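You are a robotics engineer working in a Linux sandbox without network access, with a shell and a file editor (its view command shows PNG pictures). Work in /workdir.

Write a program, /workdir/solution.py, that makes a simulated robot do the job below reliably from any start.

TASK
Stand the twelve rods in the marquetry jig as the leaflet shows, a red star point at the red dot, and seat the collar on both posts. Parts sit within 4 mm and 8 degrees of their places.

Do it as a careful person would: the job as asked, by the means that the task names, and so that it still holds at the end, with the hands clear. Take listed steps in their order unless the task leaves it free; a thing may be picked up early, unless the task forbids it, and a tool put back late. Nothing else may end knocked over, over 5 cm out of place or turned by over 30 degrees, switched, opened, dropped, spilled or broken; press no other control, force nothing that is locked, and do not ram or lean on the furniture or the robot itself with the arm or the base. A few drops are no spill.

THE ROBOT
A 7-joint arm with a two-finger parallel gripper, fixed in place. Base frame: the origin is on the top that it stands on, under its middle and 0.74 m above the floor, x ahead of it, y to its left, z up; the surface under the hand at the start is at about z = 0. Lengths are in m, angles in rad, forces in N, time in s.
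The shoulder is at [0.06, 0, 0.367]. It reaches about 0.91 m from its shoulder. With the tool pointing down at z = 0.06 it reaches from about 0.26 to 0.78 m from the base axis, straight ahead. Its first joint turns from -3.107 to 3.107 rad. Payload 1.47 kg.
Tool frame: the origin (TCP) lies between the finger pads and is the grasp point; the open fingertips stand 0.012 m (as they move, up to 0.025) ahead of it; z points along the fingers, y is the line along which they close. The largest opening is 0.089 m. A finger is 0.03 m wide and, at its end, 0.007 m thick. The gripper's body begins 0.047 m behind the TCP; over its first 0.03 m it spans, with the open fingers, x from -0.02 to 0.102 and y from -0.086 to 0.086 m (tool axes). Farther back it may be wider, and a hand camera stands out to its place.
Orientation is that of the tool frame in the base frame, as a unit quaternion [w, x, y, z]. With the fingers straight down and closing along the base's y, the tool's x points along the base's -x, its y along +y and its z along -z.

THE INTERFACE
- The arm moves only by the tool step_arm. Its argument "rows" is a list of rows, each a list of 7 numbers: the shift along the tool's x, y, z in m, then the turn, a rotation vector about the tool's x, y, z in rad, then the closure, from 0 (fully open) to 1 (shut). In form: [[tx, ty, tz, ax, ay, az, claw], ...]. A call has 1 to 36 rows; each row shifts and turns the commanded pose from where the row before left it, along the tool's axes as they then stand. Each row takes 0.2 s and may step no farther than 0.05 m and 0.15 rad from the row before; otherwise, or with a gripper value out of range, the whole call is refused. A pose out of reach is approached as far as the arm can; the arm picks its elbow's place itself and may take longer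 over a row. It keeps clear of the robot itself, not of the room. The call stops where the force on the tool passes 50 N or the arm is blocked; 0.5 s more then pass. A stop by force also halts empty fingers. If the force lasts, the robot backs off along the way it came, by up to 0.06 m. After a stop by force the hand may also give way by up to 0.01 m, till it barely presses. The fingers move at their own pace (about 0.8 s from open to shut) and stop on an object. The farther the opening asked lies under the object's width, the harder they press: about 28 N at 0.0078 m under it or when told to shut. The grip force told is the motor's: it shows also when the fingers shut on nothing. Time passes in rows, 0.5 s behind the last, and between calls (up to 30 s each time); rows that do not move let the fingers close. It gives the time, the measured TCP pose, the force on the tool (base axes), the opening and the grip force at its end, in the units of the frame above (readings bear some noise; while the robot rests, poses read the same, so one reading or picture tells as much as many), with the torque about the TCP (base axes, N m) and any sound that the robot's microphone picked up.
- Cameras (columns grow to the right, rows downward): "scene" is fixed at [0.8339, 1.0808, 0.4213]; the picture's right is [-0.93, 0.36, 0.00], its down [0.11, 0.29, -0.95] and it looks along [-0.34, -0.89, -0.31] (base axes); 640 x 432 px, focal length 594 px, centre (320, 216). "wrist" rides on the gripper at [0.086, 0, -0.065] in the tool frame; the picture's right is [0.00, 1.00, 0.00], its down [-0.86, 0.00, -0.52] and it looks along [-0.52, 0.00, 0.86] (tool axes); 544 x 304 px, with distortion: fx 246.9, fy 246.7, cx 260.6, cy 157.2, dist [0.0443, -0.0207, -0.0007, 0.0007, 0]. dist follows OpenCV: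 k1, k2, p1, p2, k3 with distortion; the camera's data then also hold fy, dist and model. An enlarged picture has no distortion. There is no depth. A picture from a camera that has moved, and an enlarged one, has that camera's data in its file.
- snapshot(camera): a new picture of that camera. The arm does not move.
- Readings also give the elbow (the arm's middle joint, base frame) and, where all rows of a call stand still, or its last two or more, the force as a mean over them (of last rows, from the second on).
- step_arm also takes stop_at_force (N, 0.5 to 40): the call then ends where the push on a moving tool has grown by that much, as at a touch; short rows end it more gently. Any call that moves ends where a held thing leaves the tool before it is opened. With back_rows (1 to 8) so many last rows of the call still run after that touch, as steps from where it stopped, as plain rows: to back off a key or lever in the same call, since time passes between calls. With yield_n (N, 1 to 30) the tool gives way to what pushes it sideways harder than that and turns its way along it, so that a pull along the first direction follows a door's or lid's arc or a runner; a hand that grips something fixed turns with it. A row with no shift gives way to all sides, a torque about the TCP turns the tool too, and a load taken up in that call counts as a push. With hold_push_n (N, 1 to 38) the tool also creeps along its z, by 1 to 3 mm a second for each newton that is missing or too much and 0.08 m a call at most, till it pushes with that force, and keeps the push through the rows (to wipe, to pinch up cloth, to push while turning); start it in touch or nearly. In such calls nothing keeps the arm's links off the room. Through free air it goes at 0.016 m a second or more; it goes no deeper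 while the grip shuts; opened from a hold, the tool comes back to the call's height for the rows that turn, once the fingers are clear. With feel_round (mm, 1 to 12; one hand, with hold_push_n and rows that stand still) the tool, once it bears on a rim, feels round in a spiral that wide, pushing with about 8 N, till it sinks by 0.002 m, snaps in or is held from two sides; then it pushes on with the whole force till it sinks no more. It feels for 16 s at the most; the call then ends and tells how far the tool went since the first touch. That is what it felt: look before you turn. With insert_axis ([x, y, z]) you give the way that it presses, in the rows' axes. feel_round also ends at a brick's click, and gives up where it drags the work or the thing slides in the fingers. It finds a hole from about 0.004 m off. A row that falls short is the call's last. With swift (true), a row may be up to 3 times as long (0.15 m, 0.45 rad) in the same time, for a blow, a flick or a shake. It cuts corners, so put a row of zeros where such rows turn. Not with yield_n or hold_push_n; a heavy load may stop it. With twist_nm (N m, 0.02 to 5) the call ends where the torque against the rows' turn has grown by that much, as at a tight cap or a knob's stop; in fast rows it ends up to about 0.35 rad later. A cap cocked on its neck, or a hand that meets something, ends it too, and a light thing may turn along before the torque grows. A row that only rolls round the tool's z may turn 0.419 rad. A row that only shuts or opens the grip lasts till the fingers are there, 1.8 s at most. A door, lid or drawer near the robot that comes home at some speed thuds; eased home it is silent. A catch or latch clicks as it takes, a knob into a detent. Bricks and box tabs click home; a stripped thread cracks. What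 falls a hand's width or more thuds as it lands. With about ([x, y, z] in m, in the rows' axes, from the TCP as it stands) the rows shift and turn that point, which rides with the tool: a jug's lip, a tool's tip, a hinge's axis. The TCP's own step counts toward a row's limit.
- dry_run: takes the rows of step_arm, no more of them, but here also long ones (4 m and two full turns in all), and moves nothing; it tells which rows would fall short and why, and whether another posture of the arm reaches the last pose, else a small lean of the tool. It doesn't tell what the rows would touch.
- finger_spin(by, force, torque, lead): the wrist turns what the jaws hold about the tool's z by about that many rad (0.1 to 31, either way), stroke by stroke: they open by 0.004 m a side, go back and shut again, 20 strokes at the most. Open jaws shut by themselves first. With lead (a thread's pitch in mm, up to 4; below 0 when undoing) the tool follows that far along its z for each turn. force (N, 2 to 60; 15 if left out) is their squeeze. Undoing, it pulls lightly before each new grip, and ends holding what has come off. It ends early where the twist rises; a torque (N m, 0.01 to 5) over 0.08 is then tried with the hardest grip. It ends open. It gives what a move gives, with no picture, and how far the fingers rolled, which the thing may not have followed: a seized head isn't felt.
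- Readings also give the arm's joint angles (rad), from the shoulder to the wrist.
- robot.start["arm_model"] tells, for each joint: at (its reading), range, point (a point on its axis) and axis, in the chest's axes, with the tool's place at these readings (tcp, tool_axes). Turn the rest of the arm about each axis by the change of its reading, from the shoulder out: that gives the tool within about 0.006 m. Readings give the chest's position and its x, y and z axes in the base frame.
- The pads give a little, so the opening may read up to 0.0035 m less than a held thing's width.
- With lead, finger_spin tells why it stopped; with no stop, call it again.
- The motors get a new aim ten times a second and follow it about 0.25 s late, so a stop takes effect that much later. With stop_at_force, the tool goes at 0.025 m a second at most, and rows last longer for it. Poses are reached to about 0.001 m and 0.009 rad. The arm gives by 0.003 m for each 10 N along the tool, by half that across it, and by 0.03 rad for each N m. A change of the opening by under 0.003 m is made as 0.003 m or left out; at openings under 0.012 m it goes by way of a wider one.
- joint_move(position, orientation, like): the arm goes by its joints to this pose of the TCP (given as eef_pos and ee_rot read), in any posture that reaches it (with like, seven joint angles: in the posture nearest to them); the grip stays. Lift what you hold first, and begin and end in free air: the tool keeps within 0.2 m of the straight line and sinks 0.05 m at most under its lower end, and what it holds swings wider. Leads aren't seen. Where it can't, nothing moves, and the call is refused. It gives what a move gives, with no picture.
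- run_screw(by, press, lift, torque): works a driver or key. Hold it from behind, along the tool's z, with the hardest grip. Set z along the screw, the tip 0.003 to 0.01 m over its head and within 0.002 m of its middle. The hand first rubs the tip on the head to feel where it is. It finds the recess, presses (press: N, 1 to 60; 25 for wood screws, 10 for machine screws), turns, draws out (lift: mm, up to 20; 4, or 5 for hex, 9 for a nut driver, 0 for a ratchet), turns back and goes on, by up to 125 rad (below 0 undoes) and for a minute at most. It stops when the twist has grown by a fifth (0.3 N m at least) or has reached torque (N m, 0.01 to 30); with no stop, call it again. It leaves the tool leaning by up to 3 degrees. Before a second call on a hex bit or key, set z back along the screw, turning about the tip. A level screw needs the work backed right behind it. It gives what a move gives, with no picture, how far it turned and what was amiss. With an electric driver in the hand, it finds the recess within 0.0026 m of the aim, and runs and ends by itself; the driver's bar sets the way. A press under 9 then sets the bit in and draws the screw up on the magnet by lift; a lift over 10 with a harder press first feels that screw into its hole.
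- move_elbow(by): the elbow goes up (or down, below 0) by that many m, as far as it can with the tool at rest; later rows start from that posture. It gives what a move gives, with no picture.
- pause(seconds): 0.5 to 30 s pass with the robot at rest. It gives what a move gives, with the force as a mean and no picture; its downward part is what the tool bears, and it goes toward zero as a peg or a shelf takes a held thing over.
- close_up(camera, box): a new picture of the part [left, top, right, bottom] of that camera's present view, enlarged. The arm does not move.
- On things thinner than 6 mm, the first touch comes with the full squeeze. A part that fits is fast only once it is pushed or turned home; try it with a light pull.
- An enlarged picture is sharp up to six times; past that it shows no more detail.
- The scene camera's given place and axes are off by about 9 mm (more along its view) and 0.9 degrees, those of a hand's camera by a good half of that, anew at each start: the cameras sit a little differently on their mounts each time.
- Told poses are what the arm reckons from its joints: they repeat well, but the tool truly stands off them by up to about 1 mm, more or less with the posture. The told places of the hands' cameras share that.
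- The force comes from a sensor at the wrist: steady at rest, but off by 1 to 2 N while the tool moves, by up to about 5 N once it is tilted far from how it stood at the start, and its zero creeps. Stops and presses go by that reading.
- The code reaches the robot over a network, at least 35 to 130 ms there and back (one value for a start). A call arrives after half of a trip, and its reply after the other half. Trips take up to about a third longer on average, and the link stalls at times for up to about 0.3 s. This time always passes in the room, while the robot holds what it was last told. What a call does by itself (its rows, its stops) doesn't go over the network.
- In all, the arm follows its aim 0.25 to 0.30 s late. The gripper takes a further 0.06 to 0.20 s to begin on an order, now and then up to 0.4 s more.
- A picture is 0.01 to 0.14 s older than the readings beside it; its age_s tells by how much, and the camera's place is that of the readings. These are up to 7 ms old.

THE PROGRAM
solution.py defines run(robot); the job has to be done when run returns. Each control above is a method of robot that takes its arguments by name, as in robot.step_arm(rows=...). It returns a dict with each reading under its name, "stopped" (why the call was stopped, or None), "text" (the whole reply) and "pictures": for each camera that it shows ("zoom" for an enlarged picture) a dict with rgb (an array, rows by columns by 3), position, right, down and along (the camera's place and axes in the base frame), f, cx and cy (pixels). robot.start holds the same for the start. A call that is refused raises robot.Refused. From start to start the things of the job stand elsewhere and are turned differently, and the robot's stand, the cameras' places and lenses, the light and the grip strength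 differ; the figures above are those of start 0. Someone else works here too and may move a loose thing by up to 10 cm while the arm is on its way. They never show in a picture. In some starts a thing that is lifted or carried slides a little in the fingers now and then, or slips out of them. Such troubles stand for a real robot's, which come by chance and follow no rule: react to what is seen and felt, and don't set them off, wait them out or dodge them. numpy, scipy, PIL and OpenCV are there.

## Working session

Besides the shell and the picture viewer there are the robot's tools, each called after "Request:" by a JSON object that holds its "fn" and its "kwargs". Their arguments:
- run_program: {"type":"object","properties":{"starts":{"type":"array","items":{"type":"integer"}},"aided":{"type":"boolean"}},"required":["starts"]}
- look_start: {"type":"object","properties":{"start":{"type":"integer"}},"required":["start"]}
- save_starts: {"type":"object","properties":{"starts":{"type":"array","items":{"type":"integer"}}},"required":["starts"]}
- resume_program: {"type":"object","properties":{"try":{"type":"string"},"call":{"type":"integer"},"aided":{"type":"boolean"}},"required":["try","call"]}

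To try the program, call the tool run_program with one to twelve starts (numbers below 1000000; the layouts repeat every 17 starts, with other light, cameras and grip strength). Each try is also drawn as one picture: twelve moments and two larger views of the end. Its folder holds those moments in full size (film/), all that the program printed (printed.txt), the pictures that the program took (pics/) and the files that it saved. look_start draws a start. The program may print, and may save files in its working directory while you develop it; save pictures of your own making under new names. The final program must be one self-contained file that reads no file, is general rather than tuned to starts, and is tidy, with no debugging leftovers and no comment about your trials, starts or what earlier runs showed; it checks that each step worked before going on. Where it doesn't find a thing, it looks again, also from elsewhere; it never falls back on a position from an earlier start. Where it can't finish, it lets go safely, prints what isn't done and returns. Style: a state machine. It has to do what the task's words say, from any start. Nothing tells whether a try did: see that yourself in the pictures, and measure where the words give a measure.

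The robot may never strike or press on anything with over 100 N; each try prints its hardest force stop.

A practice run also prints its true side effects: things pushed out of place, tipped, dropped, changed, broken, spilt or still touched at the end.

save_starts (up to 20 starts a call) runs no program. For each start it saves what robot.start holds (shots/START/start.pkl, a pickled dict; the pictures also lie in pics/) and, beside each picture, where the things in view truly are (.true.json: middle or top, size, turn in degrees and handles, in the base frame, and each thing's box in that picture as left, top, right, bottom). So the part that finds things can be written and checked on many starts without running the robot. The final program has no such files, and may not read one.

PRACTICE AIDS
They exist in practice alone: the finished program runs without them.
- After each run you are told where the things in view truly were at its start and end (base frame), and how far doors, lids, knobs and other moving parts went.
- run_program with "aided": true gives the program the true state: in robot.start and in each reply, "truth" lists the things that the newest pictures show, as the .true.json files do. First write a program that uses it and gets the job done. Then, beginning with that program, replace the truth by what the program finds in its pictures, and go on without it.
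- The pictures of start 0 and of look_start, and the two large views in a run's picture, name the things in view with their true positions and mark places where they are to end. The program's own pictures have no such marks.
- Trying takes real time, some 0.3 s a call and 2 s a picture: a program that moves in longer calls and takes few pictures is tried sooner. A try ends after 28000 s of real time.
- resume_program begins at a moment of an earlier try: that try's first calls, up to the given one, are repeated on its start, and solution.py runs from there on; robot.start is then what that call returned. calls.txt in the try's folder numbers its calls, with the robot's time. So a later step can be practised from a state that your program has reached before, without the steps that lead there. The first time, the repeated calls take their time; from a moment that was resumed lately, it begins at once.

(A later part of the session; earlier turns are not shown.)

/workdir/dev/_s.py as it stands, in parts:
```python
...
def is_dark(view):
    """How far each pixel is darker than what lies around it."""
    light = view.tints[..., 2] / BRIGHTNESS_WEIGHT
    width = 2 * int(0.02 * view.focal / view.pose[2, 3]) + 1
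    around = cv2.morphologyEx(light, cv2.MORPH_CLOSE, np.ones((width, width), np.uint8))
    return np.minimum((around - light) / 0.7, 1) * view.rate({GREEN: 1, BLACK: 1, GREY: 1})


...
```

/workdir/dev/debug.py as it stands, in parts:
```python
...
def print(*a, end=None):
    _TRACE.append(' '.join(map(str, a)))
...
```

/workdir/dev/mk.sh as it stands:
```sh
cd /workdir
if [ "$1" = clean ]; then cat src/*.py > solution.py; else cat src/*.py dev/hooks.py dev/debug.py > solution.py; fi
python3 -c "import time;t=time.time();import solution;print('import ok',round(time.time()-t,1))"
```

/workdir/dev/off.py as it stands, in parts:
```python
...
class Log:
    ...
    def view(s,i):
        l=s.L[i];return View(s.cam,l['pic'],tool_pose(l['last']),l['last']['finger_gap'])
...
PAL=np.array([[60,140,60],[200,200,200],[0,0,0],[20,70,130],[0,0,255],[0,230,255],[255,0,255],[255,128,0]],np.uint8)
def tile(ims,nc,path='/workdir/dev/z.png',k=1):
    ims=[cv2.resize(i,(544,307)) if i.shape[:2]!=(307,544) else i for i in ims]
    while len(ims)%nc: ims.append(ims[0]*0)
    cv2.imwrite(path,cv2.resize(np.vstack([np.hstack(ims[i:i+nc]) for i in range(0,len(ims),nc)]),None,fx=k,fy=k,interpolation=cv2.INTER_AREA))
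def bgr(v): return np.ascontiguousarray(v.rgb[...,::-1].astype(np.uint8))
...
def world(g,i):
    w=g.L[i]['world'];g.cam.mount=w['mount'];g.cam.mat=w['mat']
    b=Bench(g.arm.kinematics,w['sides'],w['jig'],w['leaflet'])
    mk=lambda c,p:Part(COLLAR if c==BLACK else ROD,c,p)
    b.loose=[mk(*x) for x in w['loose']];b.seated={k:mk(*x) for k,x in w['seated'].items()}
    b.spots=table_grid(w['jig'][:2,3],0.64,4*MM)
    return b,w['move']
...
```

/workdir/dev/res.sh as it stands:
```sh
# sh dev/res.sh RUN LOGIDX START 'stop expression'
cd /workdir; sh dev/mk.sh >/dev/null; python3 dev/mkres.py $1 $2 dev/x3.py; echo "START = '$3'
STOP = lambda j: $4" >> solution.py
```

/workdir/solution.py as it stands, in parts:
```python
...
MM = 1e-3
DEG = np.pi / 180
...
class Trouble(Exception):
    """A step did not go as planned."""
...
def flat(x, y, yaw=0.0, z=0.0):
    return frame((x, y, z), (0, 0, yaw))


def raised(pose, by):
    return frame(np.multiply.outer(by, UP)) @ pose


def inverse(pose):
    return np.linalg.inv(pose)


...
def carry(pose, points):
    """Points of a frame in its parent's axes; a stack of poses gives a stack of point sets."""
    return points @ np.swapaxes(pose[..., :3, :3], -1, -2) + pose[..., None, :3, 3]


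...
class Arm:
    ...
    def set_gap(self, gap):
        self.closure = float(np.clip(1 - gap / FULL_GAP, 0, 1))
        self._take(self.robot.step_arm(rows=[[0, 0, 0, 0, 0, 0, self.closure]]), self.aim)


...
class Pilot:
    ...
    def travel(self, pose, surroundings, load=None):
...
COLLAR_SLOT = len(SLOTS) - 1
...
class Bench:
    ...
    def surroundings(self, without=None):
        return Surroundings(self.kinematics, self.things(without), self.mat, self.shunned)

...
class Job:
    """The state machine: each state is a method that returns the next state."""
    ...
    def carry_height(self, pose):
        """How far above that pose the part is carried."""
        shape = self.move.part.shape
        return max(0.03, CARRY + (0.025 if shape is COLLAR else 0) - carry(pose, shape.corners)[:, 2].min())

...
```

Request:
{"fn": "run_program", "kwargs": {"starts": [5,9,14,16,18,23], "aided": true}}

```text
start 5: the program ran to its end; ended at 695 s after 556 calls; force stops 0; side effects: none; picture: runs/032_start5/film.png
truly, at the start (base frame, m): red marquetry rod middle [0.245, 0.531, 0.025], turned 168.0 degrees; yellow marquetry rod middle [0.174, 0.109, 0.025], turned -83.0 degrees; red marquetry rod middle [0.268, 0.619, 0.025], turned 83.0 degrees; yellow marquetry rod middle [0.173, 0.668, 0.025], turned -122.0 degrees; red marquetry rod middle [0.24, 0.217, 0.025], turned -50.0 degrees; yellow marquetry rod middle [0.284, 0.077, 0.025], turned -139.0 degrees; brown marquetry rod middle [0.124, 0.524, 0.025], turned -122.0 degrees; brown marquetry rod middle [0.313, 0.548, 0.025], turned 70.0 degrees; brown marquetry rod middle [0.358, 0.726, 0.025], turned -147.0 degrees; brown marquetry rod middle [0.101, 0.356, 0.025], turned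 121.0 degrees; brown marquetry rod middle [0.335, 0.172, 0.025], turned -79.0 degrees; clamping collar middle [0.489, 0.073, 0.007], turned -100.0 degrees
truly, at the end (base frame, m): red marquetry rod middle [0.277, 0.328, 0.037], turned -60.0 degrees; yellow marquetry rod middle [0.253, 0.33, 0.037], turned 61.0 degrees; red marquetry rod middle [0.278, 0.372, 0.037], turned 60.0 degrees; yellow marquetry rod middle [0.253, 0.371, 0.037], turned -60.0 degrees; red marquetry rod middle [0.241, 0.35, 0.037], turned 1.0 degrees; yellow marquetry rod middle [0.289, 0.351, 0.037], turned 179.0 degrees; brown marquetry rod middle [0.265, 0.392, 0.037], turned 0.0 degrees; brown marquetry rod middle [0.265, 0.308, 0.037], turned 180.0 degrees; brown marquetry rod middle [0.229, 0.329, 0.037], turned -60.0 degrees; brown marquetry rod middle [0.302, 0.371, 0.037], turned 119.0 degrees; brown marquetry rod middle [0.229, 0.371, 0.037], turned -120.0 degrees; brown marquetry rod middle [0.302, 0.328, 0.037], turned 60.0 degrees; clamping collar middle [0.266, 0.35, 0.045], turned -90.0 degrees; leaflet middle [0.576, 0.425, 0.133], turned -84.0 degrees
Setback: there is no place to look from.
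Setback: the part slipped out.
Done: twelve rods stand in the jig and the collar is seated.
{'] t=': 20, 'caught': 1, 'search:': 0, 'inspect:': 1, 'examine:': 2, 'press:': 0, 'reroute:': 0, 'drawn': 0} real 449 s, cpu 49 s

start 9: the program ran to its end; ended at 934 s after 682 calls; force stops 0; side effects: none; picture: runs/032_start9/film.png
truly, at the start (base frame, m): red marquetry rod middle [0.49, 0.347, 0.025], turned 172.0 degrees; yellow marquetry rod middle [0.264, 0.115, 0.025], turned -116.0 degrees; red marquetry rod middle [0.59, 0.351, 0.025], turned -61.0 degrees; yellow marquetry rod middle [0.721, 0.485, 0.025], turned -180.0 degrees; red marquetry rod middle [0.446, 0.052, 0.025], turned 17.0 degrees; yellow marquetry rod middle [0.184, -0.017, 0.025], turned -148.0 degrees; brown marquetry rod middle [0.416, 0.443, 0.025], turned 7.0 degrees; brown marquetry rod middle [0.667, 0.192, 0.025], turned 11.0 degrees; brown marquetry rod middle [0.643, 0.412, 0.025], turned -19.0 degrees; brown marquetry rod middle [0.344, 0.094, 0.025], turned 46.0 degrees; brown marquetry rod middle [0.166, 0.174, 0.025], turned -97.0 degrees; brown marquetry rod middle [0.315, -0.057, 0.025], turned -113.0 degrees; clamping collar middle [0.393, -0.225, 0.007], turned -47.0 degrees; leaflet middle [0.671, -0.036, 0.133], turned -135.0 degrees
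truly, at the end (base frame, m): red marquetry rod middle [0.428, 0.178, 0.037], turned -105.0 degrees; yellow marquetry rod middle [0.441, 0.225, 0.037], turned -106.0 degrees; red marquetry rod middle [0.458, 0.208, 0.037], turned -165.0 degrees; yellow marquetry rod middle [0.451, 0.184, 0.037], turned 135.0 degrees; red marquetry rod middle [0.417, 0.219, 0.037], turned 135.0 degrees; yellow marquetry rod middle [0.41, 0.195, 0.037], turned 14.0 degrees; brown marquetry rod middle [0.445, 0.161, 0.037], turned 15.0 degrees; brown marquetry rod middle [0.394, 0.213, 0.037], turned 75.0 degrees; brown marquetry rod middle [0.465, 0.232, 0.037], turned 135.0 degrees; brown marquetry rod middle [0.475, 0.19, 0.037], turned 75.0 degrees; brown marquetry rod middle [0.425, 0.242, 0.037], turned 15.0 degrees; brown marquetry rod middle [0.405, 0.172, 0.037], turned -45.0 degrees; clamping collar middle [0.435, 0.202, 0.045], turned -135.0 degrees; leaflet middle [0.671, -0.036, 0.133], turned -135.0 degrees
Setback: the part slipped out.
Setback: the part slipped out.
Done: twelve rods stand in the jig and the collar is seated.
{'] t=': 27, 'caught': 7, 'search:': 0, 'inspect:': 1, 'examine:': 3, 'press:': 0, 'reroute:': 0, 'drawn': 0} real 635 s, cpu 87 s

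start 14: the program ran to its end; ended at 675 s after 535 calls; force stops 0; side effects: none; picture: runs/032_start14/film.png
truly, at the start (base frame, m): red marquetry rod middle [0.455, 0.331, 0.025], turned 104.0 degrees; yellow marquetry rod middle [0.293, -0.037, 0.025], turned -153.0 degrees; red marquetry rod middle [0.697, 0.057, 0.025], turned -50.0 degrees; yellow marquetry rod middle [0.641, 0.272, 0.025], turned 115.0 degrees; red marquetry rod middle [0.537, -0.027, 0.025], turned 37.0 degrees; yellow marquetry rod middle [0.374, -0.072, 0.025], turned -145.0 degrees; brown marquetry rod middle [0.551, 0.383, 0.025], turned -139.0 degrees; brown marquetry rod middle [0.639, 0.103, 0.025], turned -88.0 degrees; brown marquetry rod middle [0.777, 0.274, 0.025], turned 46.0 degrees; brown marquetry rod middle [0.304, 0.158, 0.025], turned -167.0 degrees; brown marquetry rod middle [0.216, -0.073, 0.025], turned -135.0 degrees; brown marquetry rod middle [0.492, -0.072, 0.025], turned -137.0 degrees; clamping collar middle [0.398, -0.193, 0.007], turned -138.0 degrees; leaflet middle [0.703, -0.144, 0.133], turned -137.0 degrees
truly, at the end (base frame, m): red marquetry rod middle [0.529, 0.138, 0.037], turned 15.0 degrees; yellow marquetry rod middle [0.521, 0.114, 0.037], turned 134.0 degrees; red marquetry rod middle [0.499, 0.107, 0.037], turned 75.0 degrees; yellow marquetry rod middle [0.511, 0.154, 0.037], turned 74.0 degrees; red marquetry rod middle [0.488, 0.148, 0.037], turned 135.0 degrees; yellow marquetry rod middle [0.482, 0.125, 0.037], turned 14.0 degrees; brown marquetry rod middle [0.536, 0.161, 0.037], turned -45.0 degrees; brown marquetry rod middle [0.546, 0.12, 0.037], turned -105.0 degrees; brown marquetry rod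 middle [0.465, 0.142, 0.037], turned 75.0 degrees; brown marquetry rod middle [0.517, 0.09, 0.037], turned 15.0 degrees; brown marquetry rod middle [0.494, 0.171, 0.037], turned 16.0 degrees; brown marquetry rod middle [0.476, 0.101, 0.037], turned 135.0 degrees; clamping collar middle [0.506, 0.131, 0.045], turned 45.0 degrees; leaflet middle [0.703, -0.144, 0.133], turned -137.0 degrees
Setback: the grip missed.
Done: twelve rods stand in the jig and the collar is seated.
{'] t=': 17, 'caught': 0, 'search:': 0, 'inspect:': 0, 'examine:': 2, 'press:': 0, 'reroute:': 0, 'drawn': 1} real 437 s, cpu 42 s

start 16: the program ran to its end; ended at 1009 s after 715 calls; force stops 0; side effects: none; picture: runs/032_start16/film.png
truly, at the start (base frame, m): red marquetry rod middle [0.484, -0.247, 0.025], turned -115.0 degrees; yellow marquetry rod middle [0.243, -0.019, 0.025], turned -125.0 degrees; red marquetry rod middle [0.407, -0.354, 0.025], turned -34.0 degrees; yellow marquetry rod middle [0.775, -0.27, 0.025], turned 140.0 degrees; red marquetry rod middle [0.226, -0.368, 0.025], turned 151.0 degrees; yellow marquetry rod middle [0.015, -0.22, 0.025], turned 146.0 degrees; brown marquetry rod middle [0.627, -0.139, 0.025], turned -57.0 degrees; brown marquetry rod middle [0.392, -0.442, 0.025], turned 4.0 degrees; brown marquetry rod middle [0.601, -0.443, 0.025], turned 117.0 degrees; brown marquetry rod middle [0.216, -0.113, 0.025], turned 145.0 degrees; brown marquetry rod middle [0.138, -0.23, 0.025], turned -176.0 degrees; brown marquetry rod middle [0.086, -0.283, 0.025], turned 166.0 degrees; clamping collar middle [0.051, -0.42, 0.007], turned 177.0 degrees; leaflet middle [0.3, -0.6, 0.133], turned 179.0 degrees
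truly, at the end (base frame, m): red marquetry rod middle [0.372, -0.277, 0.037], turned 150.0 degrees; yellow marquetry rod middle [0.369, -0.254, 0.037], turned -150.0 degrees; red marquetry rod middle [0.349, -0.24, 0.037], turned 90.0 degrees; yellow marquetry rod middle [0.35, -0.288, 0.037], turned -91.0 degrees; red marquetry rod middle [0.328, -0.278, 0.037], turned 30.0 degrees; yellow marquetry rod middle [0.329, -0.253, 0.037], turned -30.0 degrees; brown marquetry rod middle [0.329, -0.302, 0.037], turned -30.0 degrees; brown marquetry rod middle [0.329, -0.229, 0.037], turned 30.0 degrees; brown marquetry rod middle [0.308, -0.265, 0.037], turned 90.0 degrees; brown marquetry rod middle [0.392, -0.265, 0.037], turned -90.0 degrees; brown marquetry rod middle [0.371, -0.229, 0.037], turned -30.0 degrees; brown marquetry rod middle [0.371, -0.301, 0.037], turned 30.0 degrees; clamping collar middle [0.35, -0.265, 0.045], turned 0.0 degrees; leaflet middle [0.3, -0.6, 0.133], turned 179.0 degrees
Setback: the held thing left the tool; the commanded pose is now the measured one.
Setback: the held thing left the tool; the commanded pose is now the measured one.
Done: twelve rods stand in the jig and the collar is seated.
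{'] t=': 25, 'caught': 1, 'search:': 0, 'inspect:': 1, 'examine:': 4, 'press:': 0, 'reroute:': 3, 'drawn': 4} real 665 s, cpu 77 s

start 18: the program ran to its end; ended at 923 s after 671 calls; force stops 0; side effects: none; picture: runs/032_start18/film.png
truly, at the start (base frame, m): red marquetry rod middle [0.509, 0.233, 0.025], turned -54.0 degrees; yellow marquetry rod middle [0.255, -0.047, 0.025], turned -118.0 degrees; red marquetry rod middle [0.704, 0.215, 0.025], turned 61.0 degrees; yellow marquetry rod middle [0.666, 0.438, 0.025], turned 149.0 degrees; red marquetry rod middle [0.334, -0.094, 0.025], turned -4.0 degrees; yellow marquetry rod middle [0.346, -0.172, 0.025], turned -145.0 degrees; brown marquetry rod middle [0.621, 0.243, 0.025], turned 79.0 degrees; brown marquetry rod middle [0.655, 0.085, 0.025], turned -10.0 degrees; brown marquetry rod middle [0.607, 0.388, 0.025], turned -82.0 degrees; brown marquetry rod middle [0.23, 0.086, 0.025], turned -162.0 degrees; brown marquetry rod middle [0.157, -0.084, 0.025], turned -125.0 degrees; brown marquetry rod middle [0.449, -0.211, 0.025], turned -81.0 degrees; clamping collar middle [0.397, -0.362, 0.007], turned -51.0 degrees
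truly, at the end (base frame, m): red marquetry rod middle [0.459, 0.067, 0.037], turned -165.0 degrees; yellow marquetry rod middle [0.412, 0.054, 0.037], turned 15.0 degrees; red marquetry rod middle [0.428, 0.036, 0.037], turned -105.0 degrees; yellow marquetry rod middle [0.451, 0.043, 0.037], turned 134.0 degrees; red marquetry rod middle [0.418, 0.077, 0.037], turned 135.0 degrees; yellow marquetry rod middle [0.441, 0.084, 0.037], turned -106.0 degrees; brown marquetry rod middle [0.446, 0.019, 0.037], turned -165.0 degrees; brown marquetry rod middle [0.476, 0.049, 0.037], turned -106.0 degrees; brown marquetry rod middle [0.465, 0.09, 0.037], turned -45.0 degrees; brown marquetry rod middle [0.424, 0.101, 0.037], turned 14.0 degrees; brown marquetry rod middle [0.395, 0.071, 0.037], turned 75.0 degrees; brown marquetry rod middle [0.405, 0.03, 0.037], turned 135.0 degrees; clamping collar middle [0.435, 0.06, 0.045], turned -135.0 degrees; leaflet middle [0.708, -0.111, 0.133], turned -136.0 degrees
Setback: the part slipped out.
Done: twelve rods stand in the jig and the collar is seated.
{'] t=': 20, 'caught': 5, 'search:': 0, 'inspect:': 0, 'examine:': 3, 'press:': 0, 'reroute:': 1, 'drawn': 8} real 589 s, cpu 50 s

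start 23: the program ran to its end; ended at 794 s after 599 calls; force stops 0; side effects: none; picture: runs/032_start23/film.png
truly, at the start (base frame, m): red marquetry rod middle [0.361, -0.309, 0.025], turned 97.0 degrees; yellow marquetry rod middle [0.731, -0.279, 0.025], turned -153.0 degrees; red marquetry rod middle [0.357, -0.168, 0.025], turned -126.0 degrees; yellow marquetry rod middle [0.296, -0.324, 0.025], turned -160.0 degrees; red marquetry rod middle [0.68, -0.167, 0.025], turned 46.0 degrees; yellow marquetry rod middle [0.854, -0.241, 0.025], turned -40.0 degrees; brown marquetry rod middle [0.286, -0.266, 0.025], turned -172.0 degrees; brown marquetry rod middle [0.381, -0.05, 0.025], turned 177.0 degrees; brown marquetry rod middle [0.239, -0.072, 0.025], turned -49.0 degrees; brown marquetry rod middle [0.642, -0.33, 0.025], turned -87.0 degrees; brown marquetry rod middle [0.816, -0.345, 0.025], turned 41.0 degrees; brown marquetry rod middle [0.752, -0.16, 0.025], turned -25.0 degrees; clamping collar middle [0.764, -0.031, 0.007], turned 9.0 degrees
truly, at the end (base frame, m): 
Setback: the part slipped out.
Setback: the part slipped out.
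Done: twelve rods stand in the jig and the collar is seated.
{'] t=': 21, 'caught': 2, 'search:': 0, 'inspect:': 0, 'examine:': 2, 'press:': 0, 'reroute:': 1, 'drawn': 1} real 517 s, cpu 51 s
```

```bash
cd /workdir && grep -B6 -A4 "no place to look" runs/032_start5/trace.txt | cut -c1-170; echo ----; grep -B5 -A8 "grip missed" runs/032_start14/trace.txt | cut -c1-170; echo ----; sed -n '/slot 6 red/,/slot 11/p' runs/032_start18/trace.txt | grep -v "sight\|grasp\|slid" | cut -c1-150
```

```text
   [145|42] slid gain 0.000 far 0.5 score 0.69 shift -0.0 -0.0 0.5 turn -0.0 -0.0 -0.0 | true-own 0.2 0.4 0.1 yaw 0.1 tilt 0
   [159|42] inserted 0 0.8 [-0.1  0.   0.2]
   [163|43] confirm 3 sup 0.95 share 1.00 off 0.4 -0.2 -0.2 yaw -0.2 | true-own 0.2 0.2 0.2 yaw 0.2 tilt 0
[163] t=196 slot None brown rod at 0.178 -0.026 0.025 tilt 0 -> 0.504 -0.131 0.025 w 24/40 lean 30/30 effort 0.5
   [167|44] sight sup 0.41 | true-own 1.6 3.4 0.0 yaw -3.3 tilt 0
   [169|45] sight sup 0.40 | true-own 1.9 3.6 0.0 yaw -5.6 tilt 0
Setback: there is no place to look from.
[176] glance: jig 0.2645 0.3494 89.91 mount 3.7 -2.4 4.7 missing [0, 0, 0, 0] seated 4 log 47
[176] t=217 slot None brown rod at 0.180 -0.023 0.025 tilt 0 -> 0.424 -0.131 0.025 w 24/40 lean 30/30 effort 2.5
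   [179|48] sight sup 0.88 | true-own 1.2 -0.4 0.0 yaw -1.0 tilt 0
   [181|49] sight sup 0.75 | true-own 1.2 -0.1 0.0 yaw -0.8 tilt 0
----
   [160|42] inserted 0 0.2 [-0.2  0.   0.3]
   [164|43] confirm 3 sup 0.91 share 1.00 off 0.3 -0.2 -0.1 yaw 0.1 | true-own 0.5 0.2 0.1 yaw -0.2 tilt 0
[164] t=199 slot None brown rod at 0.777 0.275 0.025 tilt 0 -> 0.366 0.251 0.025 w 24/40 lean 15/15 effort 0.1
   [167|44] sight sup 0.90 | true-own 0.2 -0.4 0.0 yaw -0.1 tilt 0
   [169|45] sight sup 0.95 | true-own 0.3 -0.5 0.0 yaw -0.2 tilt 0
Setback: the grip missed.
[177] glance: jig 0.5055 0.1310 45.13 mount -2.6 0.6 3.2 missing [0, 0, 0, 0] seated 4 log 47
[177] t=222 slot None brown rod at 0.217 -0.073 0.025 tilt 0 -> 0.326 -0.369 0.025 w 24/40 lean 15/15 effort 0.1
   [182|48] sight sup 0.86 | true-own 0.2 -0.6 0.0 yaw 0.4 tilt 0
   [184|49] sight sup 0.83 | true-own 0.6 -0.4 0.0 yaw 0.7 tilt 0
   [192|49] set down -0.1
[195] t=253 slot 4 brown rod at 0.326 -0.369 0.025 tilt 0 -> 0.495 0.172 0.037 w 24/40 lean 0/0 effort 0.1
   [198|50] sight sup 0.84 | true-own 0.2 -0.5 -0.0 yaw -0.4 tilt 0
   [200|51] sight sup 0.81 | true-own -0.0 -0.4 -0.0 yaw -0.4 tilt 0
----
[282] t=377 slot 6 red rod at 0.334 -0.094 0.025 tilt 0 -> 0.418 0.078 0.037 w 24/40 lean 0/0 effort 3.9
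   [308|71] inserted 0 0.3 [ 0.   0.  -0.1]
   [312|72] confirm 6 sup 0.88 share 1.00 off -0.4 -0.9 -0.2 yaw 0.2 | true-own -0.4 -0.6 0.2 yaw 0.8 tilt 0
[312] t=417 slot 7 red rod at 0.509 0.234 0.025 tilt 0 -> 0.429 0.037 0.037 w 24/40 lean 0/0 effort 3.9
   [321] step_arm stopped: stopped in row 5: the held thing left the tool; the commande F [-0.2, 0.3, 0.2]
Setback: the part slipped out.
[327] glance: jig 0.4352 0.0604 44.99 mount -3.7 -0.8 -2.0 missing [0, 0, 0, 0] seated 7 log 77
   [333|80] confirm 6 sup 0.68 share 1.00 off 0.0 -1.0 0.5 yaw -1.1 | true-own -0.7 -0.9 -0.5 yaw 2.1 tilt 0
[333] examine: jig 0.4352 0.0604 44.99 mount -3.7 -0.8 -2.0 missing [0, 0, 0, 0] seated 7 log 80
[333] t=448 slot 7 red rod at 0.704 0.216 0.025 tilt 0 -> 0.429 0.037 0.037 w 24/40 lean 0/0 effort 3.9
   [361|86] inserted 0 0.5 [ 0.2  0.  -0.1]
   [365|87] confirm 7 sup 0.56 share 0.94 off -0.5 -0.4 0.1 yaw 0.5 | true-own 3.2 6.7 -0.1 yaw -17.5 tilt 0
   [370] step_arm stopped: stopped in row 7: the force on the tool changed by as much a F [-0.2, 0.4, 0.4]
   [372|88] drawn 7 [-7.1  1.4] [0.7 1.7 3.1]
   [380] step_arm stopped: stopped in row 8: the force on the tool changed by as much a F [-0.1, 0.2, 0.7]
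   [382|90] drawn 7 [-3.9  1.3] [0.7 1.7 3. ]
   [390] step_arm stopped: stopped in row 7: the force on the tool changed by as much a F [-0.1, 0.3, 0.5]
   [392|92] drawn 7 [-3.1  1.3] [1.  1.2 2.8]
   [400] step_arm stopped: stopped in row 7: the force on the tool changed by as much a F [-0.2, 0.3, 0.5]
   [402|94] drawn 7 [-3.2  1.4] [-0.3  2.   3.8]
[405] t=550 slot None red rod at 0.488 0.209 0.012 tilt 90 -> 0.535 0.260 0.025 w 24/31 lean 36/70 effort 2.7
   [416|97] set down 0.6
   [424] step_arm stopped: stopped in row 6: the force on the tool changed by as much a F [-0.3, 0.2, 0.6]
   [426|98] drawn 7 [-2.1  0.7] [-0.1  1.8  3.6]
   [434] step_arm stopped: stopped in row 8: the force on the tool changed by as much a F [-1.2, 0.2, 4.7]
   [436|100] drawn 7 [-1.5  0.4] [-0.1  1.9  3.6]
[439] t=608 slot 8 red rod at 0.535 0.260 0.025 tilt 0 -> 0.459 0.067 0.037 w 24/40 lean 0/0 effort 3.9
   [465|107] inserted 0 0.3 [0.2 0.1 0.1]
   [469|108] confirm 8 sup 0.94 share 1.00 off 0.8 0.0 -0.2 yaw 0.6 | true-own -0.2 -0.2 0.2 yaw 0.5 tilt 180
[469] t=646 slot 9 yellow rod at 0.347 -0.172 0.025 tilt 0 -> 0.441 0.084 0.037 w 24/40 lean 0/0 effort 3.9
   [495|114] inserted 0 0.2 [ 0.2  0.1 -0.2]
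   [499|115] confirm 9 sup 0.78 share 1.00 off 0.1 -0.3 0.0 yaw -0.4 | true-own -0.7 0.3 -0.0 yaw -0.6 tilt 0
   [504] step_arm stopped: stopped in row 7: the force on the tool changed by as much a F [-0.2, 0.3, 0.8]
   [506|116] drawn 7 [-1.4  0.8] [0.9 1.6 3.6]
   [514] step_arm stopped: stopped in row 8: the force on the tool changed by as much a F [-0.4, 0.3, 1.2]
   [516|118] drawn 7 [-1.3  0.2] [-0.2  1.9  3.4]
[519] t=715 slot None yellow rod at 0.256 -0.047 0.025 tilt 0 -> 0.395 -0.180 0.025 w 24/40 lean 15/15 effort 0.1
   [531|121] set down 0.7
[534] t=748 slot 10 yellow rod at 0.395 -0.180 0.025 tilt 0 -> 0.412 0.054 0.037 w 24/40 lean 0/0 effort 3.9
   [551|127] caught 48.5 [-0.8  0.9  4.1]
   [553|127] caught 47.9 [-0.9 -0.2  3.3]
   [555|127] caught 47.7 [-0.2  0.2  4.9]
   [557|127] caught 47.4 [-1.1 -1.2  6.6]
   [567|127] inserted 4 0.9 [ 0.3 -0.3  0.1]
   [571|128] confirm 10 sup 0.86 share 1.00 off 0.1 -0.4 0.0 yaw -0.6 | true-own -0.1 0.1 -0.0 yaw -0.4 tilt 0
[571] t=790 slot None yellow rod at 0.666 0.439 0.025 tilt 0 -> 0.515 0.340 0.025 w 24/40 lean 15/15 effort 0.1
   [584|130] set down 0.1
[587] t=824 slot 11 yellow rod at 0.515 0.340 0.025 tilt 0 -> 0.452 0.043 0.037 w 24/40 lean 0/0 effort 3.9
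```

View /workdir/runs/032_start23/film.png

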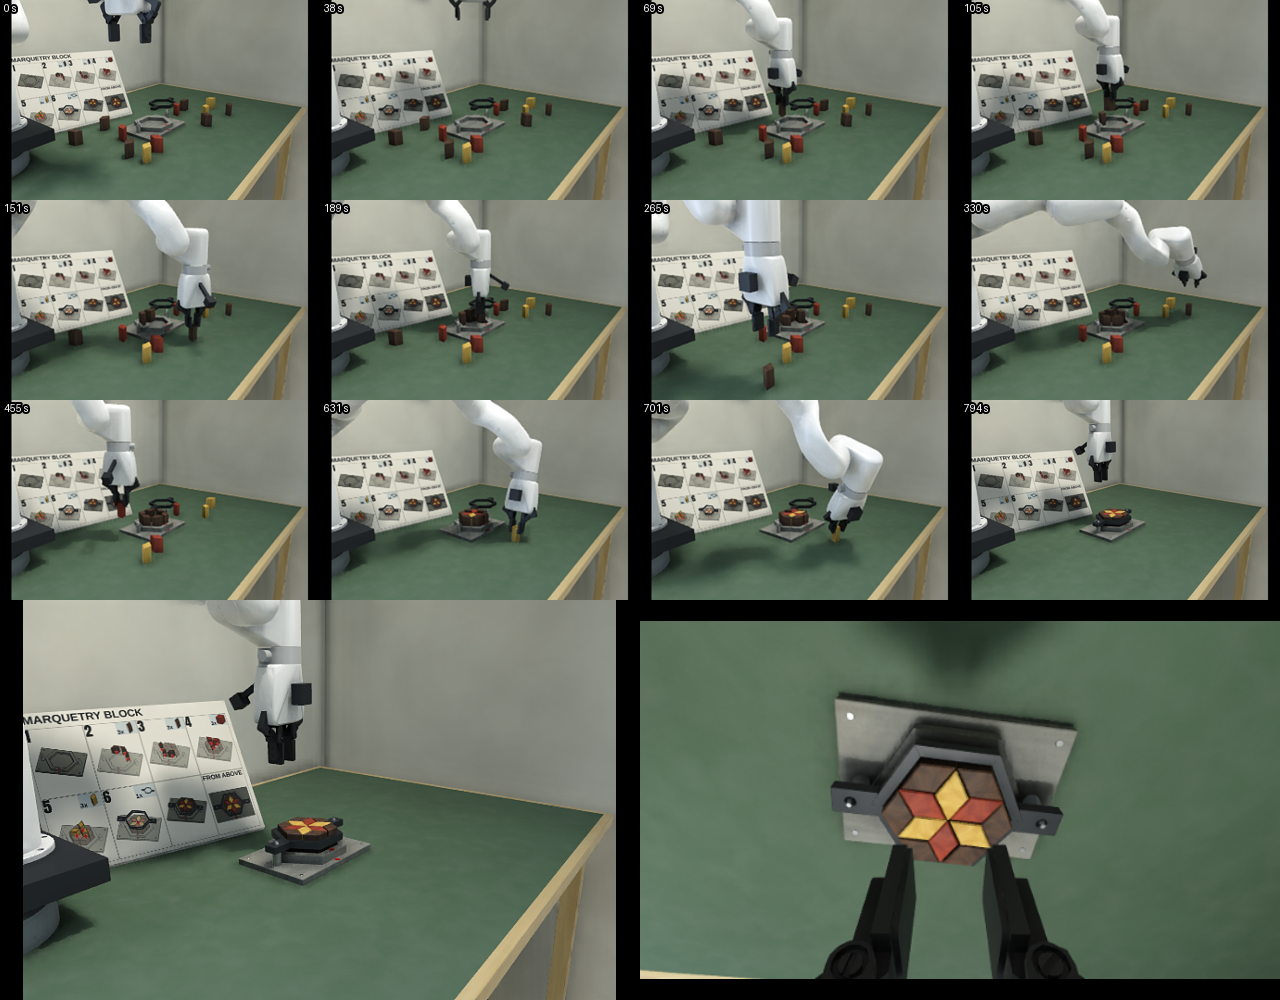

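```bash
cd /workdir/dev && cat > t4.py <<'E'
from off import *
g=Log('032_start14')
for i in range(43,49):
    l=g.L[i];print(i,l['tag'],l['last']['time'],[(t['centre'],t['yaw'],t['tilt']) for t in l['truth'] or [] if 'brown' in t['name'] and t['centre'][0]>0.6])
E
python3 t4.py; cd ..; for f in runs/0[23]*/trace.txt; do sed -n '/slot 12 collar/,$p' $f | grep -i "setback\|slid gain 0.[1-9]\|slid gain 0.0[5-9]\|caught\|press\|reroute" | head -4 | cut -c1-140 | sed "s|^|$(dirname $f | xargs basename) |"; done; cat dev/sab.py
```

```text
43 164:look_at_jig/check/run 198.7 [([0.777, 0.274, 0.025], 46.0, 0)]
44 167:look_close/sight/approach 205.4 [([0.777, 0.274, 0.025], 46.0, 0)]
45 169:look_close/sight/approach 208.7 [([0.777, 0.274, 0.025], 46.0, 0)]
46 175:look_at/glance/g 218.3 [([0.865, 0.321, 0.025], 45.0, 0)]
47 177:look_at/glance/g 221.6 [([0.865, 0.321, 0.025], 45.0, 0)]
48 182:look_close/sight/approach 230.2 [([0.865, 0.321, 0.025], 45.0, 0)]
030_start7    [760|174] slid gain 0.350 far 11.0 score 0.67 shift -0.6 -0.0 5.3 turn -0.0 -3.2 -0.0 | true-own -0.2 0.2 -5.4 yaw 0.1 tilt 4
030_start9 Setback: there is no free way for the arm.
030_start9 [587] reroute: jig 0.4353 0.2017 44.75 mount 5.0 0.4 -6.5 missing [0, 0, 0, 1] seated 12 log 128
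030_start9 Setback: there is no free way for the arm.
030_start9 [588] reroute: jig 0.4353 0.2017 44.75 mount 5.0 0.4 -6.5 missing [0, 0, 0, 1] seated 12 log 128
032_start18    [641|144] slid gain 0.446 far 10.7 score 0.66 shift -0.6 -0.0 5.4 turn -0.0 -3.0 -0.0 | true-own -0.5 -0.6 -6.2 yaw -0.0 tilt 4
032_start5    [526|126] slid gain 0.234 far 6.1 score 0.69 shift -0.3 0.0 3.1 turn 0.0 -1.8 -0.0 | true-own 0.2 0.3 -3.7 yaw 0.2 tilt 2
032_start9    [660|153] caught 18.5 [-0.1  0.   1.6]

# ---- development only: drop parts over the jig
_bring = Job.bring
def _sab_bring(self):
    m = self.move; done = self.__dict__.setdefault('sabotaged', set())
    rng = self.__dict__.setdefault('rng', np.random.default_rng(int(abs(self.bench.jig.pose[0, 3]) * 1e6)))
    if m.slot in SAB and m.slot not in done:
        done.add(m.slot)
        off = frame(rng.uniform(0, 1) ** 0.7 * SAB_R * heading(rng.uniform(0, 6.3)))
        load = carry(inverse(m.grasp), m.part.shape.corners)
        self.pilot.travel(off @ raised(m.goal @ m.grasp, self.carry_height(m.goal)), self.bench.surroundings(), load)
        self.arm.set_gap(m.grip.width + 6 * MM); self.arm.set_gap(m.grip.width - 10 * MM)
        print('!DROP slot', m.slot, _r(off[:2, 3] * 1e3))
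        raise Trouble('the part slipped out')
    return _bring(self)
_sab_bring.__name__ = 'bring'
Job.bring = _sab_bring
```

```bash
cd /workdir && cat dev/mkres.py dev/x3.py; grep -n "examine" runs/032_start14/trace.txt | cut -c1-150
```

```text
"""python3 dev/mkres.py RUN LOGINDEX [experiment.py] : append a resume stub to solution.py (debug build); experiment(j) is run"""
import pickle,sys,base64,zlib,glob,numpy as np
L=sum((pickle.load(open(f,'rb')) for f in sorted(glob.glob(f'/workdir/runs/{sys.argv[1]}/log*.pkl'))),[]);i=int(sys.argv[2])
w=L[0]['wrist']
st=dict(L[0]['start']);st.pop('truth',None);st['pictures']={'wrist':{**w,'rgb':np.zeros_like(w['rgb'])}}
blob=base64.b64encode(zlib.compress(pickle.dumps((st,L[i]['world'])))).decode()
print('resume at call',L[i]['n'],L[i]['tag'])
open('/workdir/solution.py','a').write(f'''
import base64 as _b64, zlib as _zl
_ST, _W = _pickle.loads(_zl.decompress(_b64.b64decode("{blob}")))
def _run(robot):
    global JOB
    robot.start = _ST
    _LOG[0] = dict(tag='start', start={{k: v for k, v in _ST.items() if k != 'pictures'}}, wrist=_ST['pictures']['wrist'])
    JOB = j = Job(robot); w = _W
    j.arm.reading = robot.pause(seconds=0.5); j.arm.aim = j.arm.pose; j.arm.closure = 1 - j.arm.gap / FULL_GAP
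    j.camera.mount, j.camera.mat = w['mount'], w['mat']
    j.bench = b = Bench(j.kinematics, w['sides'], w['jig'], w['leaflet'])
    mk = lambda c, p: Part(COLLAR if c == BLACK else ROD, c, p)
    b.loose = [mk(*x) for x in w['loose']]; b.seated = {{k: mk(*x) for k, x in w['seated'].items()}}
    b.spots = table_grid(w['jig'][:2, 3], 0.7, 4 * MM); b.spots[(inside(b.mat, b.spots) < 0.015) | (b.beside_jig(b.spots) < 0.005)] = np.nan
    m = w['move']
    if m:
        grip = next(g for g in [*TOP_GRIPS, TAB_GRIP, *SIDE_GRIPS, *END_GRIPS, RING_GRIP] if g.width == m['width'])
        j.move = Move(mk(m['colour'], m['pose']), grip, m['slot'], m['grasp'], m['goal'], m.get('lift', 0.0135 if m['colour'] in (RED, YELLOW) else 0), 0)
        if robot.last['finger_force'] > 5:
            j.laden = True; j.arm.closure = 1 - (grip.width - 10 * MM) / FULL_GAP
    experiment(j)
''' + open(sys.argv[3]).read())
def experiment(j):
    state = j.__getattribute__(START)
    j.arm.set_gap(0.04); j.examined = START not in ('examine', 'glance')
    while state is not None and not STOP(j):
        try:
            state = state()
        except (Trouble, j.arm.robot.Refused) as trouble:
            print(f"Setback: {trouble}."); j.setbacks += 1
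            state = j.recover if j.setbacks < 6 else None
124:[493] examine: jig 0.5055 0.1310 45.13 mount -2.6 0.6 3.2 missing [0, 0, 0, 0] seated 12 log 114
135:[534] examine: jig 0.5055 0.1310 45.13 mount -2.6 0.6 3.2 missing [0, 0, 0, 0] seated 13 log 124
```

```bash
cd /workdir && cat > dev/sab2.py <<'E'

# ---- development only: drop the collar at offsets from the jig (list SAB_AT of (dx, dy, yaw) in the jig's axes)
_bring = Job.bring
def _sab_bring(self):
    m = self.move
    if m.slot == COLLAR_SLOT and SAB_AT:
        dx, dy, yaw = SAB_AT.pop(0)
        jig = self.bench.jig.pose
        off = jig @ flat(dx, dy, yaw * DEG) @ inverse(jig)
        load = carry(inverse(m.grasp), m.part.shape.corners)
        self.pilot.travel(off @ raised(m.goal @ m.grasp, self.carry_height(m.goal)), self.bench.surroundings(), load)
        self.arm.set_gap(m.grip.width + 6 * MM); self.arm.set_gap(m.grip.width - 10 * MM)
        print('!DROP', dx, dy, yaw)
        raise Trouble('the part slipped out')
    return _bring(self)
_sab_bring.__name__ = 'bring'
Job.bring = _sab_bring
E
cat > dev/cdrop.sh <<'E'
# sh dev/cdrop.sh '[(dx,dy,yaw),...]' 'stop'
cd /workdir; sh dev/res.sh 032_start14 114 choose "$2"; (echo "SAB_AT = $1"; cat dev/sab2.py) >> solution.py
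E
sh dev/cdrop.sh '[(0.03,-0.02,20)]' 'j.setbacks>0 and j.examined and not j.bench.complete() and len(_LOG)>8'
```

```text
resume at call 493 493:look_at/look_from_three_sides/examine
```

Request:
{"fn": "resume_program", "kwargs": {"try": "032_start14", "call": 493, "aided": true}}

```text
start 14: the program ran to its end; ended at 670 s after 31 calls; force stops 0; side effects: none; picture: runs/033_start14/film.png
truly, at the start (base frame, m): red marquetry rod middle [0.455, 0.331, 0.025], turned 104.0 degrees; yellow marquetry rod middle [0.293, -0.037, 0.025], turned -153.0 degrees; red marquetry rod middle [0.697, 0.057, 0.025], turned -50.0 degrees; yellow marquetry rod middle [0.641, 0.272, 0.025], turned 115.0 degrees; red marquetry rod middle [0.537, -0.027, 0.025], turned 37.0 degrees; yellow marquetry rod middle [0.374, -0.072, 0.025], turned -145.0 degrees; brown marquetry rod middle [0.551, 0.383, 0.025], turned -139.0 degrees; brown marquetry rod middle [0.639, 0.103, 0.025], turned -88.0 degrees; brown marquetry rod middle [0.777, 0.274, 0.025], turned 46.0 degrees; brown marquetry rod middle [0.304, 0.158, 0.025], turned -167.0 degrees; brown marquetry rod middle [0.216, -0.073, 0.025], turned -135.0 degrees; brown marquetry rod middle [0.492, -0.072, 0.025], turned -137.0 degrees; clamping collar middle [0.398, -0.193, 0.007], turned -138.0 degrees; leaflet middle [0.703, -0.144, 0.133], turned -137.0 degrees
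truly, at the end (base frame, m): red marquetry rod middle [0.528, 0.138, 0.037], turned 15.0 degrees; yellow marquetry rod middle [0.521, 0.114, 0.037], turned 134.0 degrees; red marquetry rod middle [0.499, 0.107, 0.037], turned 75.0 degrees; yellow marquetry rod middle [0.511, 0.154, 0.037], turned 74.0 degrees; red marquetry rod middle [0.488, 0.148, 0.037], turned 135.0 degrees; yellow marquetry rod middle [0.482, 0.125, 0.037], turned 14.0 degrees; brown marquetry rod middle [0.535, 0.161, 0.037], turned -44.0 degrees; brown marquetry rod middle [0.545, 0.121, 0.037], turned -105.0 degrees; brown marquetry rod middle [0.464, 0.142, 0.037], turned 75.0 degrees; brown marquetry rod middle [0.516, 0.09, 0.037], turned 15.0 degrees; brown marquetry rod middle [0.494, 0.171, 0.037], turned 16.0 degrees; brown marquetry rod middle [0.475, 0.101, 0.037], turned 135.0 degrees; clamping collar middle [0.592, 0.112, 0.038], turned 72.0 degrees; leaflet middle [0.703, -0.144, 0.133], turned -137.0 degrees
!DROP 0.03 -0.02 20
Setback: the part slipped out.
{'] t=': 1, 'caught': 0, 'search:': 0, 'inspect:': 0, 'examine:': 1, 'press:': 0, 'reroute:': 0, 'drawn': 0} real 32 s, cpu 4 s
```

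```bash
cd /workdir && sh dev/cdrop.sh '[(-0.07,0.09,-30)]' 'j.setbacks>0 and j.examined and not j.bench.complete() and len(_LOG)>8'; cd dev; python3 - <<'E'
from off import *
g=Log('033_start14')
for i,l in enumerate(g.L[1:],1): print(i,l['tag'],[t for t in l['truth'] or [] if 'collar' in t['name']])
ims=[];n=len(g.L)
for i in range(n-3,n):
    world(g,i);v=g.view(i);ims.append(bgr(v))
for i in range(n-3,n):
    v=g.view(i);ims.append(PAL[v.labels])
for i in range(n-3,n):
    v=g.view(i);ims.append(cv2.cvtColor(np.uint8(np.clip(np.nan_to_num(is_dark(v)),0,1)*255),cv2.COLOR_GRAY2BGR))
tile(ims,3)
E
```

```text
resume at call 493 493:look_at/look_from_three_sides/examine
1 5:look_close/sight/approach [{'name': 'clamping collar', 'centre': [0.398, -0.193, 0.007], 'size': [0.2, 0.116, 0.013], 'yaw': -138.0, 'tilt': 0, 'foot_top_z': [0.0, 0.013]}]
2 7:look_close/sight/approach [{'name': 'clamping collar', 'centre': [0.398, -0.193, 0.007], 'size': [0.2, 0.116, 0.013], 'yaw': -138.0, 'tilt': 0, 'foot_top_z': [0.0, 0.013]}]
3 10:look_close/take/experiment [{'name': 'clamping collar', 'centre': [0.398, -0.193, 0.007], 'size': [0.2, 0.116, 0.013], 'yaw': -138.0, 'tilt': 0, 'foot_top_z': [0.0, 0.013]}]
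4 23:look_at/glance/g [{'name': 'clamping collar', 'centre': [0.592, 0.112, 0.038], 'size': [0.2, 0.116, 0.013], 'yaw': 72.0, 'tilt': 34, 'foot_top_z': [0.0, 0.076]}]
5 25:look_at/glance/g [{'name': 'clamping collar', 'centre': [0.592, 0.112, 0.038], 'size': [0.2, 0.116, 0.013], 'yaw': 72.0, 'tilt': 34, 'foot_top_z': [0.0, 0.076]}]
6 27:look_at/look_from_three_sides/examine [{'name': 'clamping collar', 'centre': [0.592, 0.112, 0.038], 'size': [0.2, 0.116, 0.013], 'yaw': 72.0, 'tilt': 34, 'foot_top_z': [0.0, 0.076]}]
7 29:look_at/look_from_three_sides/examine [{'name': 'clamping collar', 'centre': [0.592, 0.112, 0.038], 'size': [0.2, 0.116, 0.013], 'yaw': 72.0, 'tilt': 34, 'foot_top_z': [0.0, 0.076]}]
8 31:look_at/look_from_three_sides/examine [{'name': 'clamping collar', 'centre': [0.592, 0.112, 0.038], 'size': [0.2, 0.116, 0.013], 'yaw': 72.0, 'tilt': 34, 'foot_top_z': [0.0, 0.076]}]
```

View /workdir/dev/z.png

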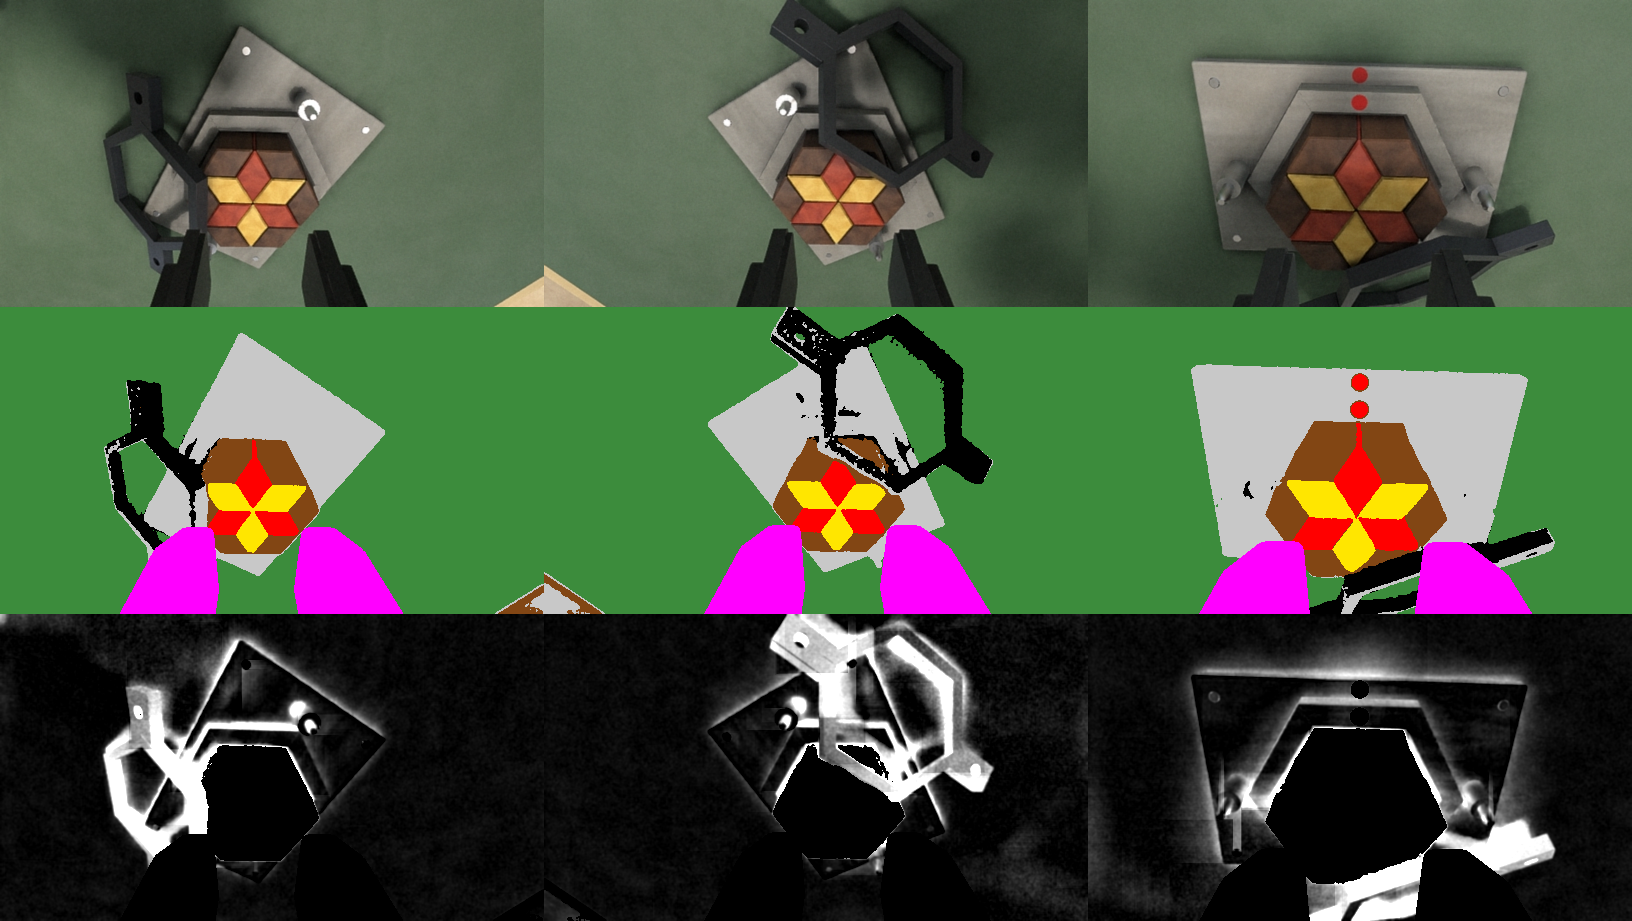

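Request:
{"fn": "resume_program", "kwargs": {"try": "032_start14", "call": 493, "aided": true}}

```text
start 14: the program ran to its end; ended at 662 s after 27 calls; force stops 0; side effects: none; picture: runs/034_start14/film.png
truly, at the start (base frame, m): red marquetry rod middle [0.455, 0.331, 0.025], turned 104.0 degrees; yellow marquetry rod middle [0.293, -0.037, 0.025], turned -153.0 degrees; red marquetry rod middle [0.697, 0.057, 0.025], turned -50.0 degrees; yellow marquetry rod middle [0.641, 0.272, 0.025], turned 115.0 degrees; red marquetry rod middle [0.537, -0.027, 0.025], turned 37.0 degrees; yellow marquetry rod middle [0.374, -0.072, 0.025], turned -145.0 degrees; brown marquetry rod middle [0.551, 0.383, 0.025], turned -139.0 degrees; brown marquetry rod middle [0.639, 0.103, 0.025], turned -88.0 degrees; brown marquetry rod middle [0.777, 0.274, 0.025], turned 46.0 degrees; brown marquetry rod middle [0.304, 0.158, 0.025], turned -167.0 degrees; brown marquetry rod middle [0.216, -0.073, 0.025], turned -135.0 degrees; brown marquetry rod middle [0.492, -0.072, 0.025], turned -137.0 degrees; clamping collar middle [0.398, -0.193, 0.007], turned -138.0 degrees; leaflet middle [0.703, -0.144, 0.133], turned -137.0 degrees
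truly, at the end (base frame, m): red marquetry rod middle [0.529, 0.138, 0.037], turned 15.0 degrees; yellow marquetry rod middle [0.521, 0.114, 0.037], turned 134.0 degrees; red marquetry rod middle [0.499, 0.107, 0.037], turned 75.0 degrees; yellow marquetry rod middle [0.511, 0.154, 0.037], turned 74.0 degrees; red marquetry rod middle [0.488, 0.148, 0.037], turned 135.0 degrees; yellow marquetry rod middle [0.482, 0.125, 0.037], turned 14.0 degrees; brown marquetry rod middle [0.536, 0.161, 0.037], turned -45.0 degrees; brown marquetry rod middle [0.546, 0.12, 0.037], turned -106.0 degrees; brown marquetry rod middle [0.465, 0.142, 0.037], turned 76.0 degrees; brown marquetry rod middle [0.516, 0.09, 0.037], turned 15.0 degrees; brown marquetry rod middle [0.494, 0.171, 0.037], turned 16.0 degrees; brown marquetry rod middle [0.475, 0.101, 0.037], turned 135.0 degrees; clamping collar middle [0.39, 0.156, 0.023], turned 31.0 degrees; leaflet middle [0.703, -0.144, 0.133], turned -137.0 degrees
!DROP -0.07 0.09 -30
Setback: the part slipped out.
{'] t=': 1, 'caught': 0, 'search:': 0, 'inspect:': 0, 'examine:': 1, 'press:': 0, 'reroute:': 0, 'drawn': 0} real 25 s, cpu 3 s
```

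```bash
cd /workdir && sh dev/cdrop.sh '[(-0.012,0.004,12)]' 'j.setbacks>0 and j.examined and not j.bench.complete() and len(_LOG)>8'; cut -c1-200 runs/034_start14/trace.txt
```

```text
resume at call 493 493:look_at/look_from_three_sides/examine
[2] t=628 slot 12 collar at 0.402 -0.194 0.000 tilt 0 -> 0.506 0.131 0.038 w 24/38 lean 0/0 effort 0.5
   [5|1] sight sup 0.96 | true-own -0.8 0.3 0.5 yaw -0.2 tilt 0
   [7|2] sight sup 0.95 | true-own -0.8 0.3 0.5 yaw -0.0 tilt 0
   [10|3] grasp sup 0.96 shift 0.0 -0.6 -0.7 turn -0.0 0.1 -0.2 | true-own -0.9 0.4 0.4 yaw -0.1 tilt 0
!DROP -0.07 0.09 -30
Setback: the part slipped out.
[21] glance: jig 0.5055 0.1310 45.13 mount -2.6 0.6 3.2 missing [0, 0, 0, 1] seated 12 log 5
   [27|8] confirm 6 sup 0.80 share 1.00 off -0.0 0.1 3.3 yaw 0.3 | true-own -0.2 -0.1 -3.3 yaw -0.5 tilt 0
   [27|8] confirm 8 sup 0.84 share 1.00 off 0.0 0.9 2.9 yaw 0.3 | true-own 0.7 0.0 -2.9 yaw -0.4 tilt 0
   [27|8] confirm 11 sup 0.90 share 1.00 off -0.7 0.9 0.4 yaw -0.5 | true-own -0.6 -0.0 -0.4 yaw -0.6 tilt 0
   [27|8] confirm 12 sup 0.32 share 1.00 off 0.5 -0.6 8.7 yaw 0.1 | true-own -116.5 25.1 -30.2 yaw -14.2 tilt 14
[27] examine: jig 0.5055 0.1310 45.13 mount -2.6 0.6 3.2 missing [0, 0, 0, 1] seated 12 log 8
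```

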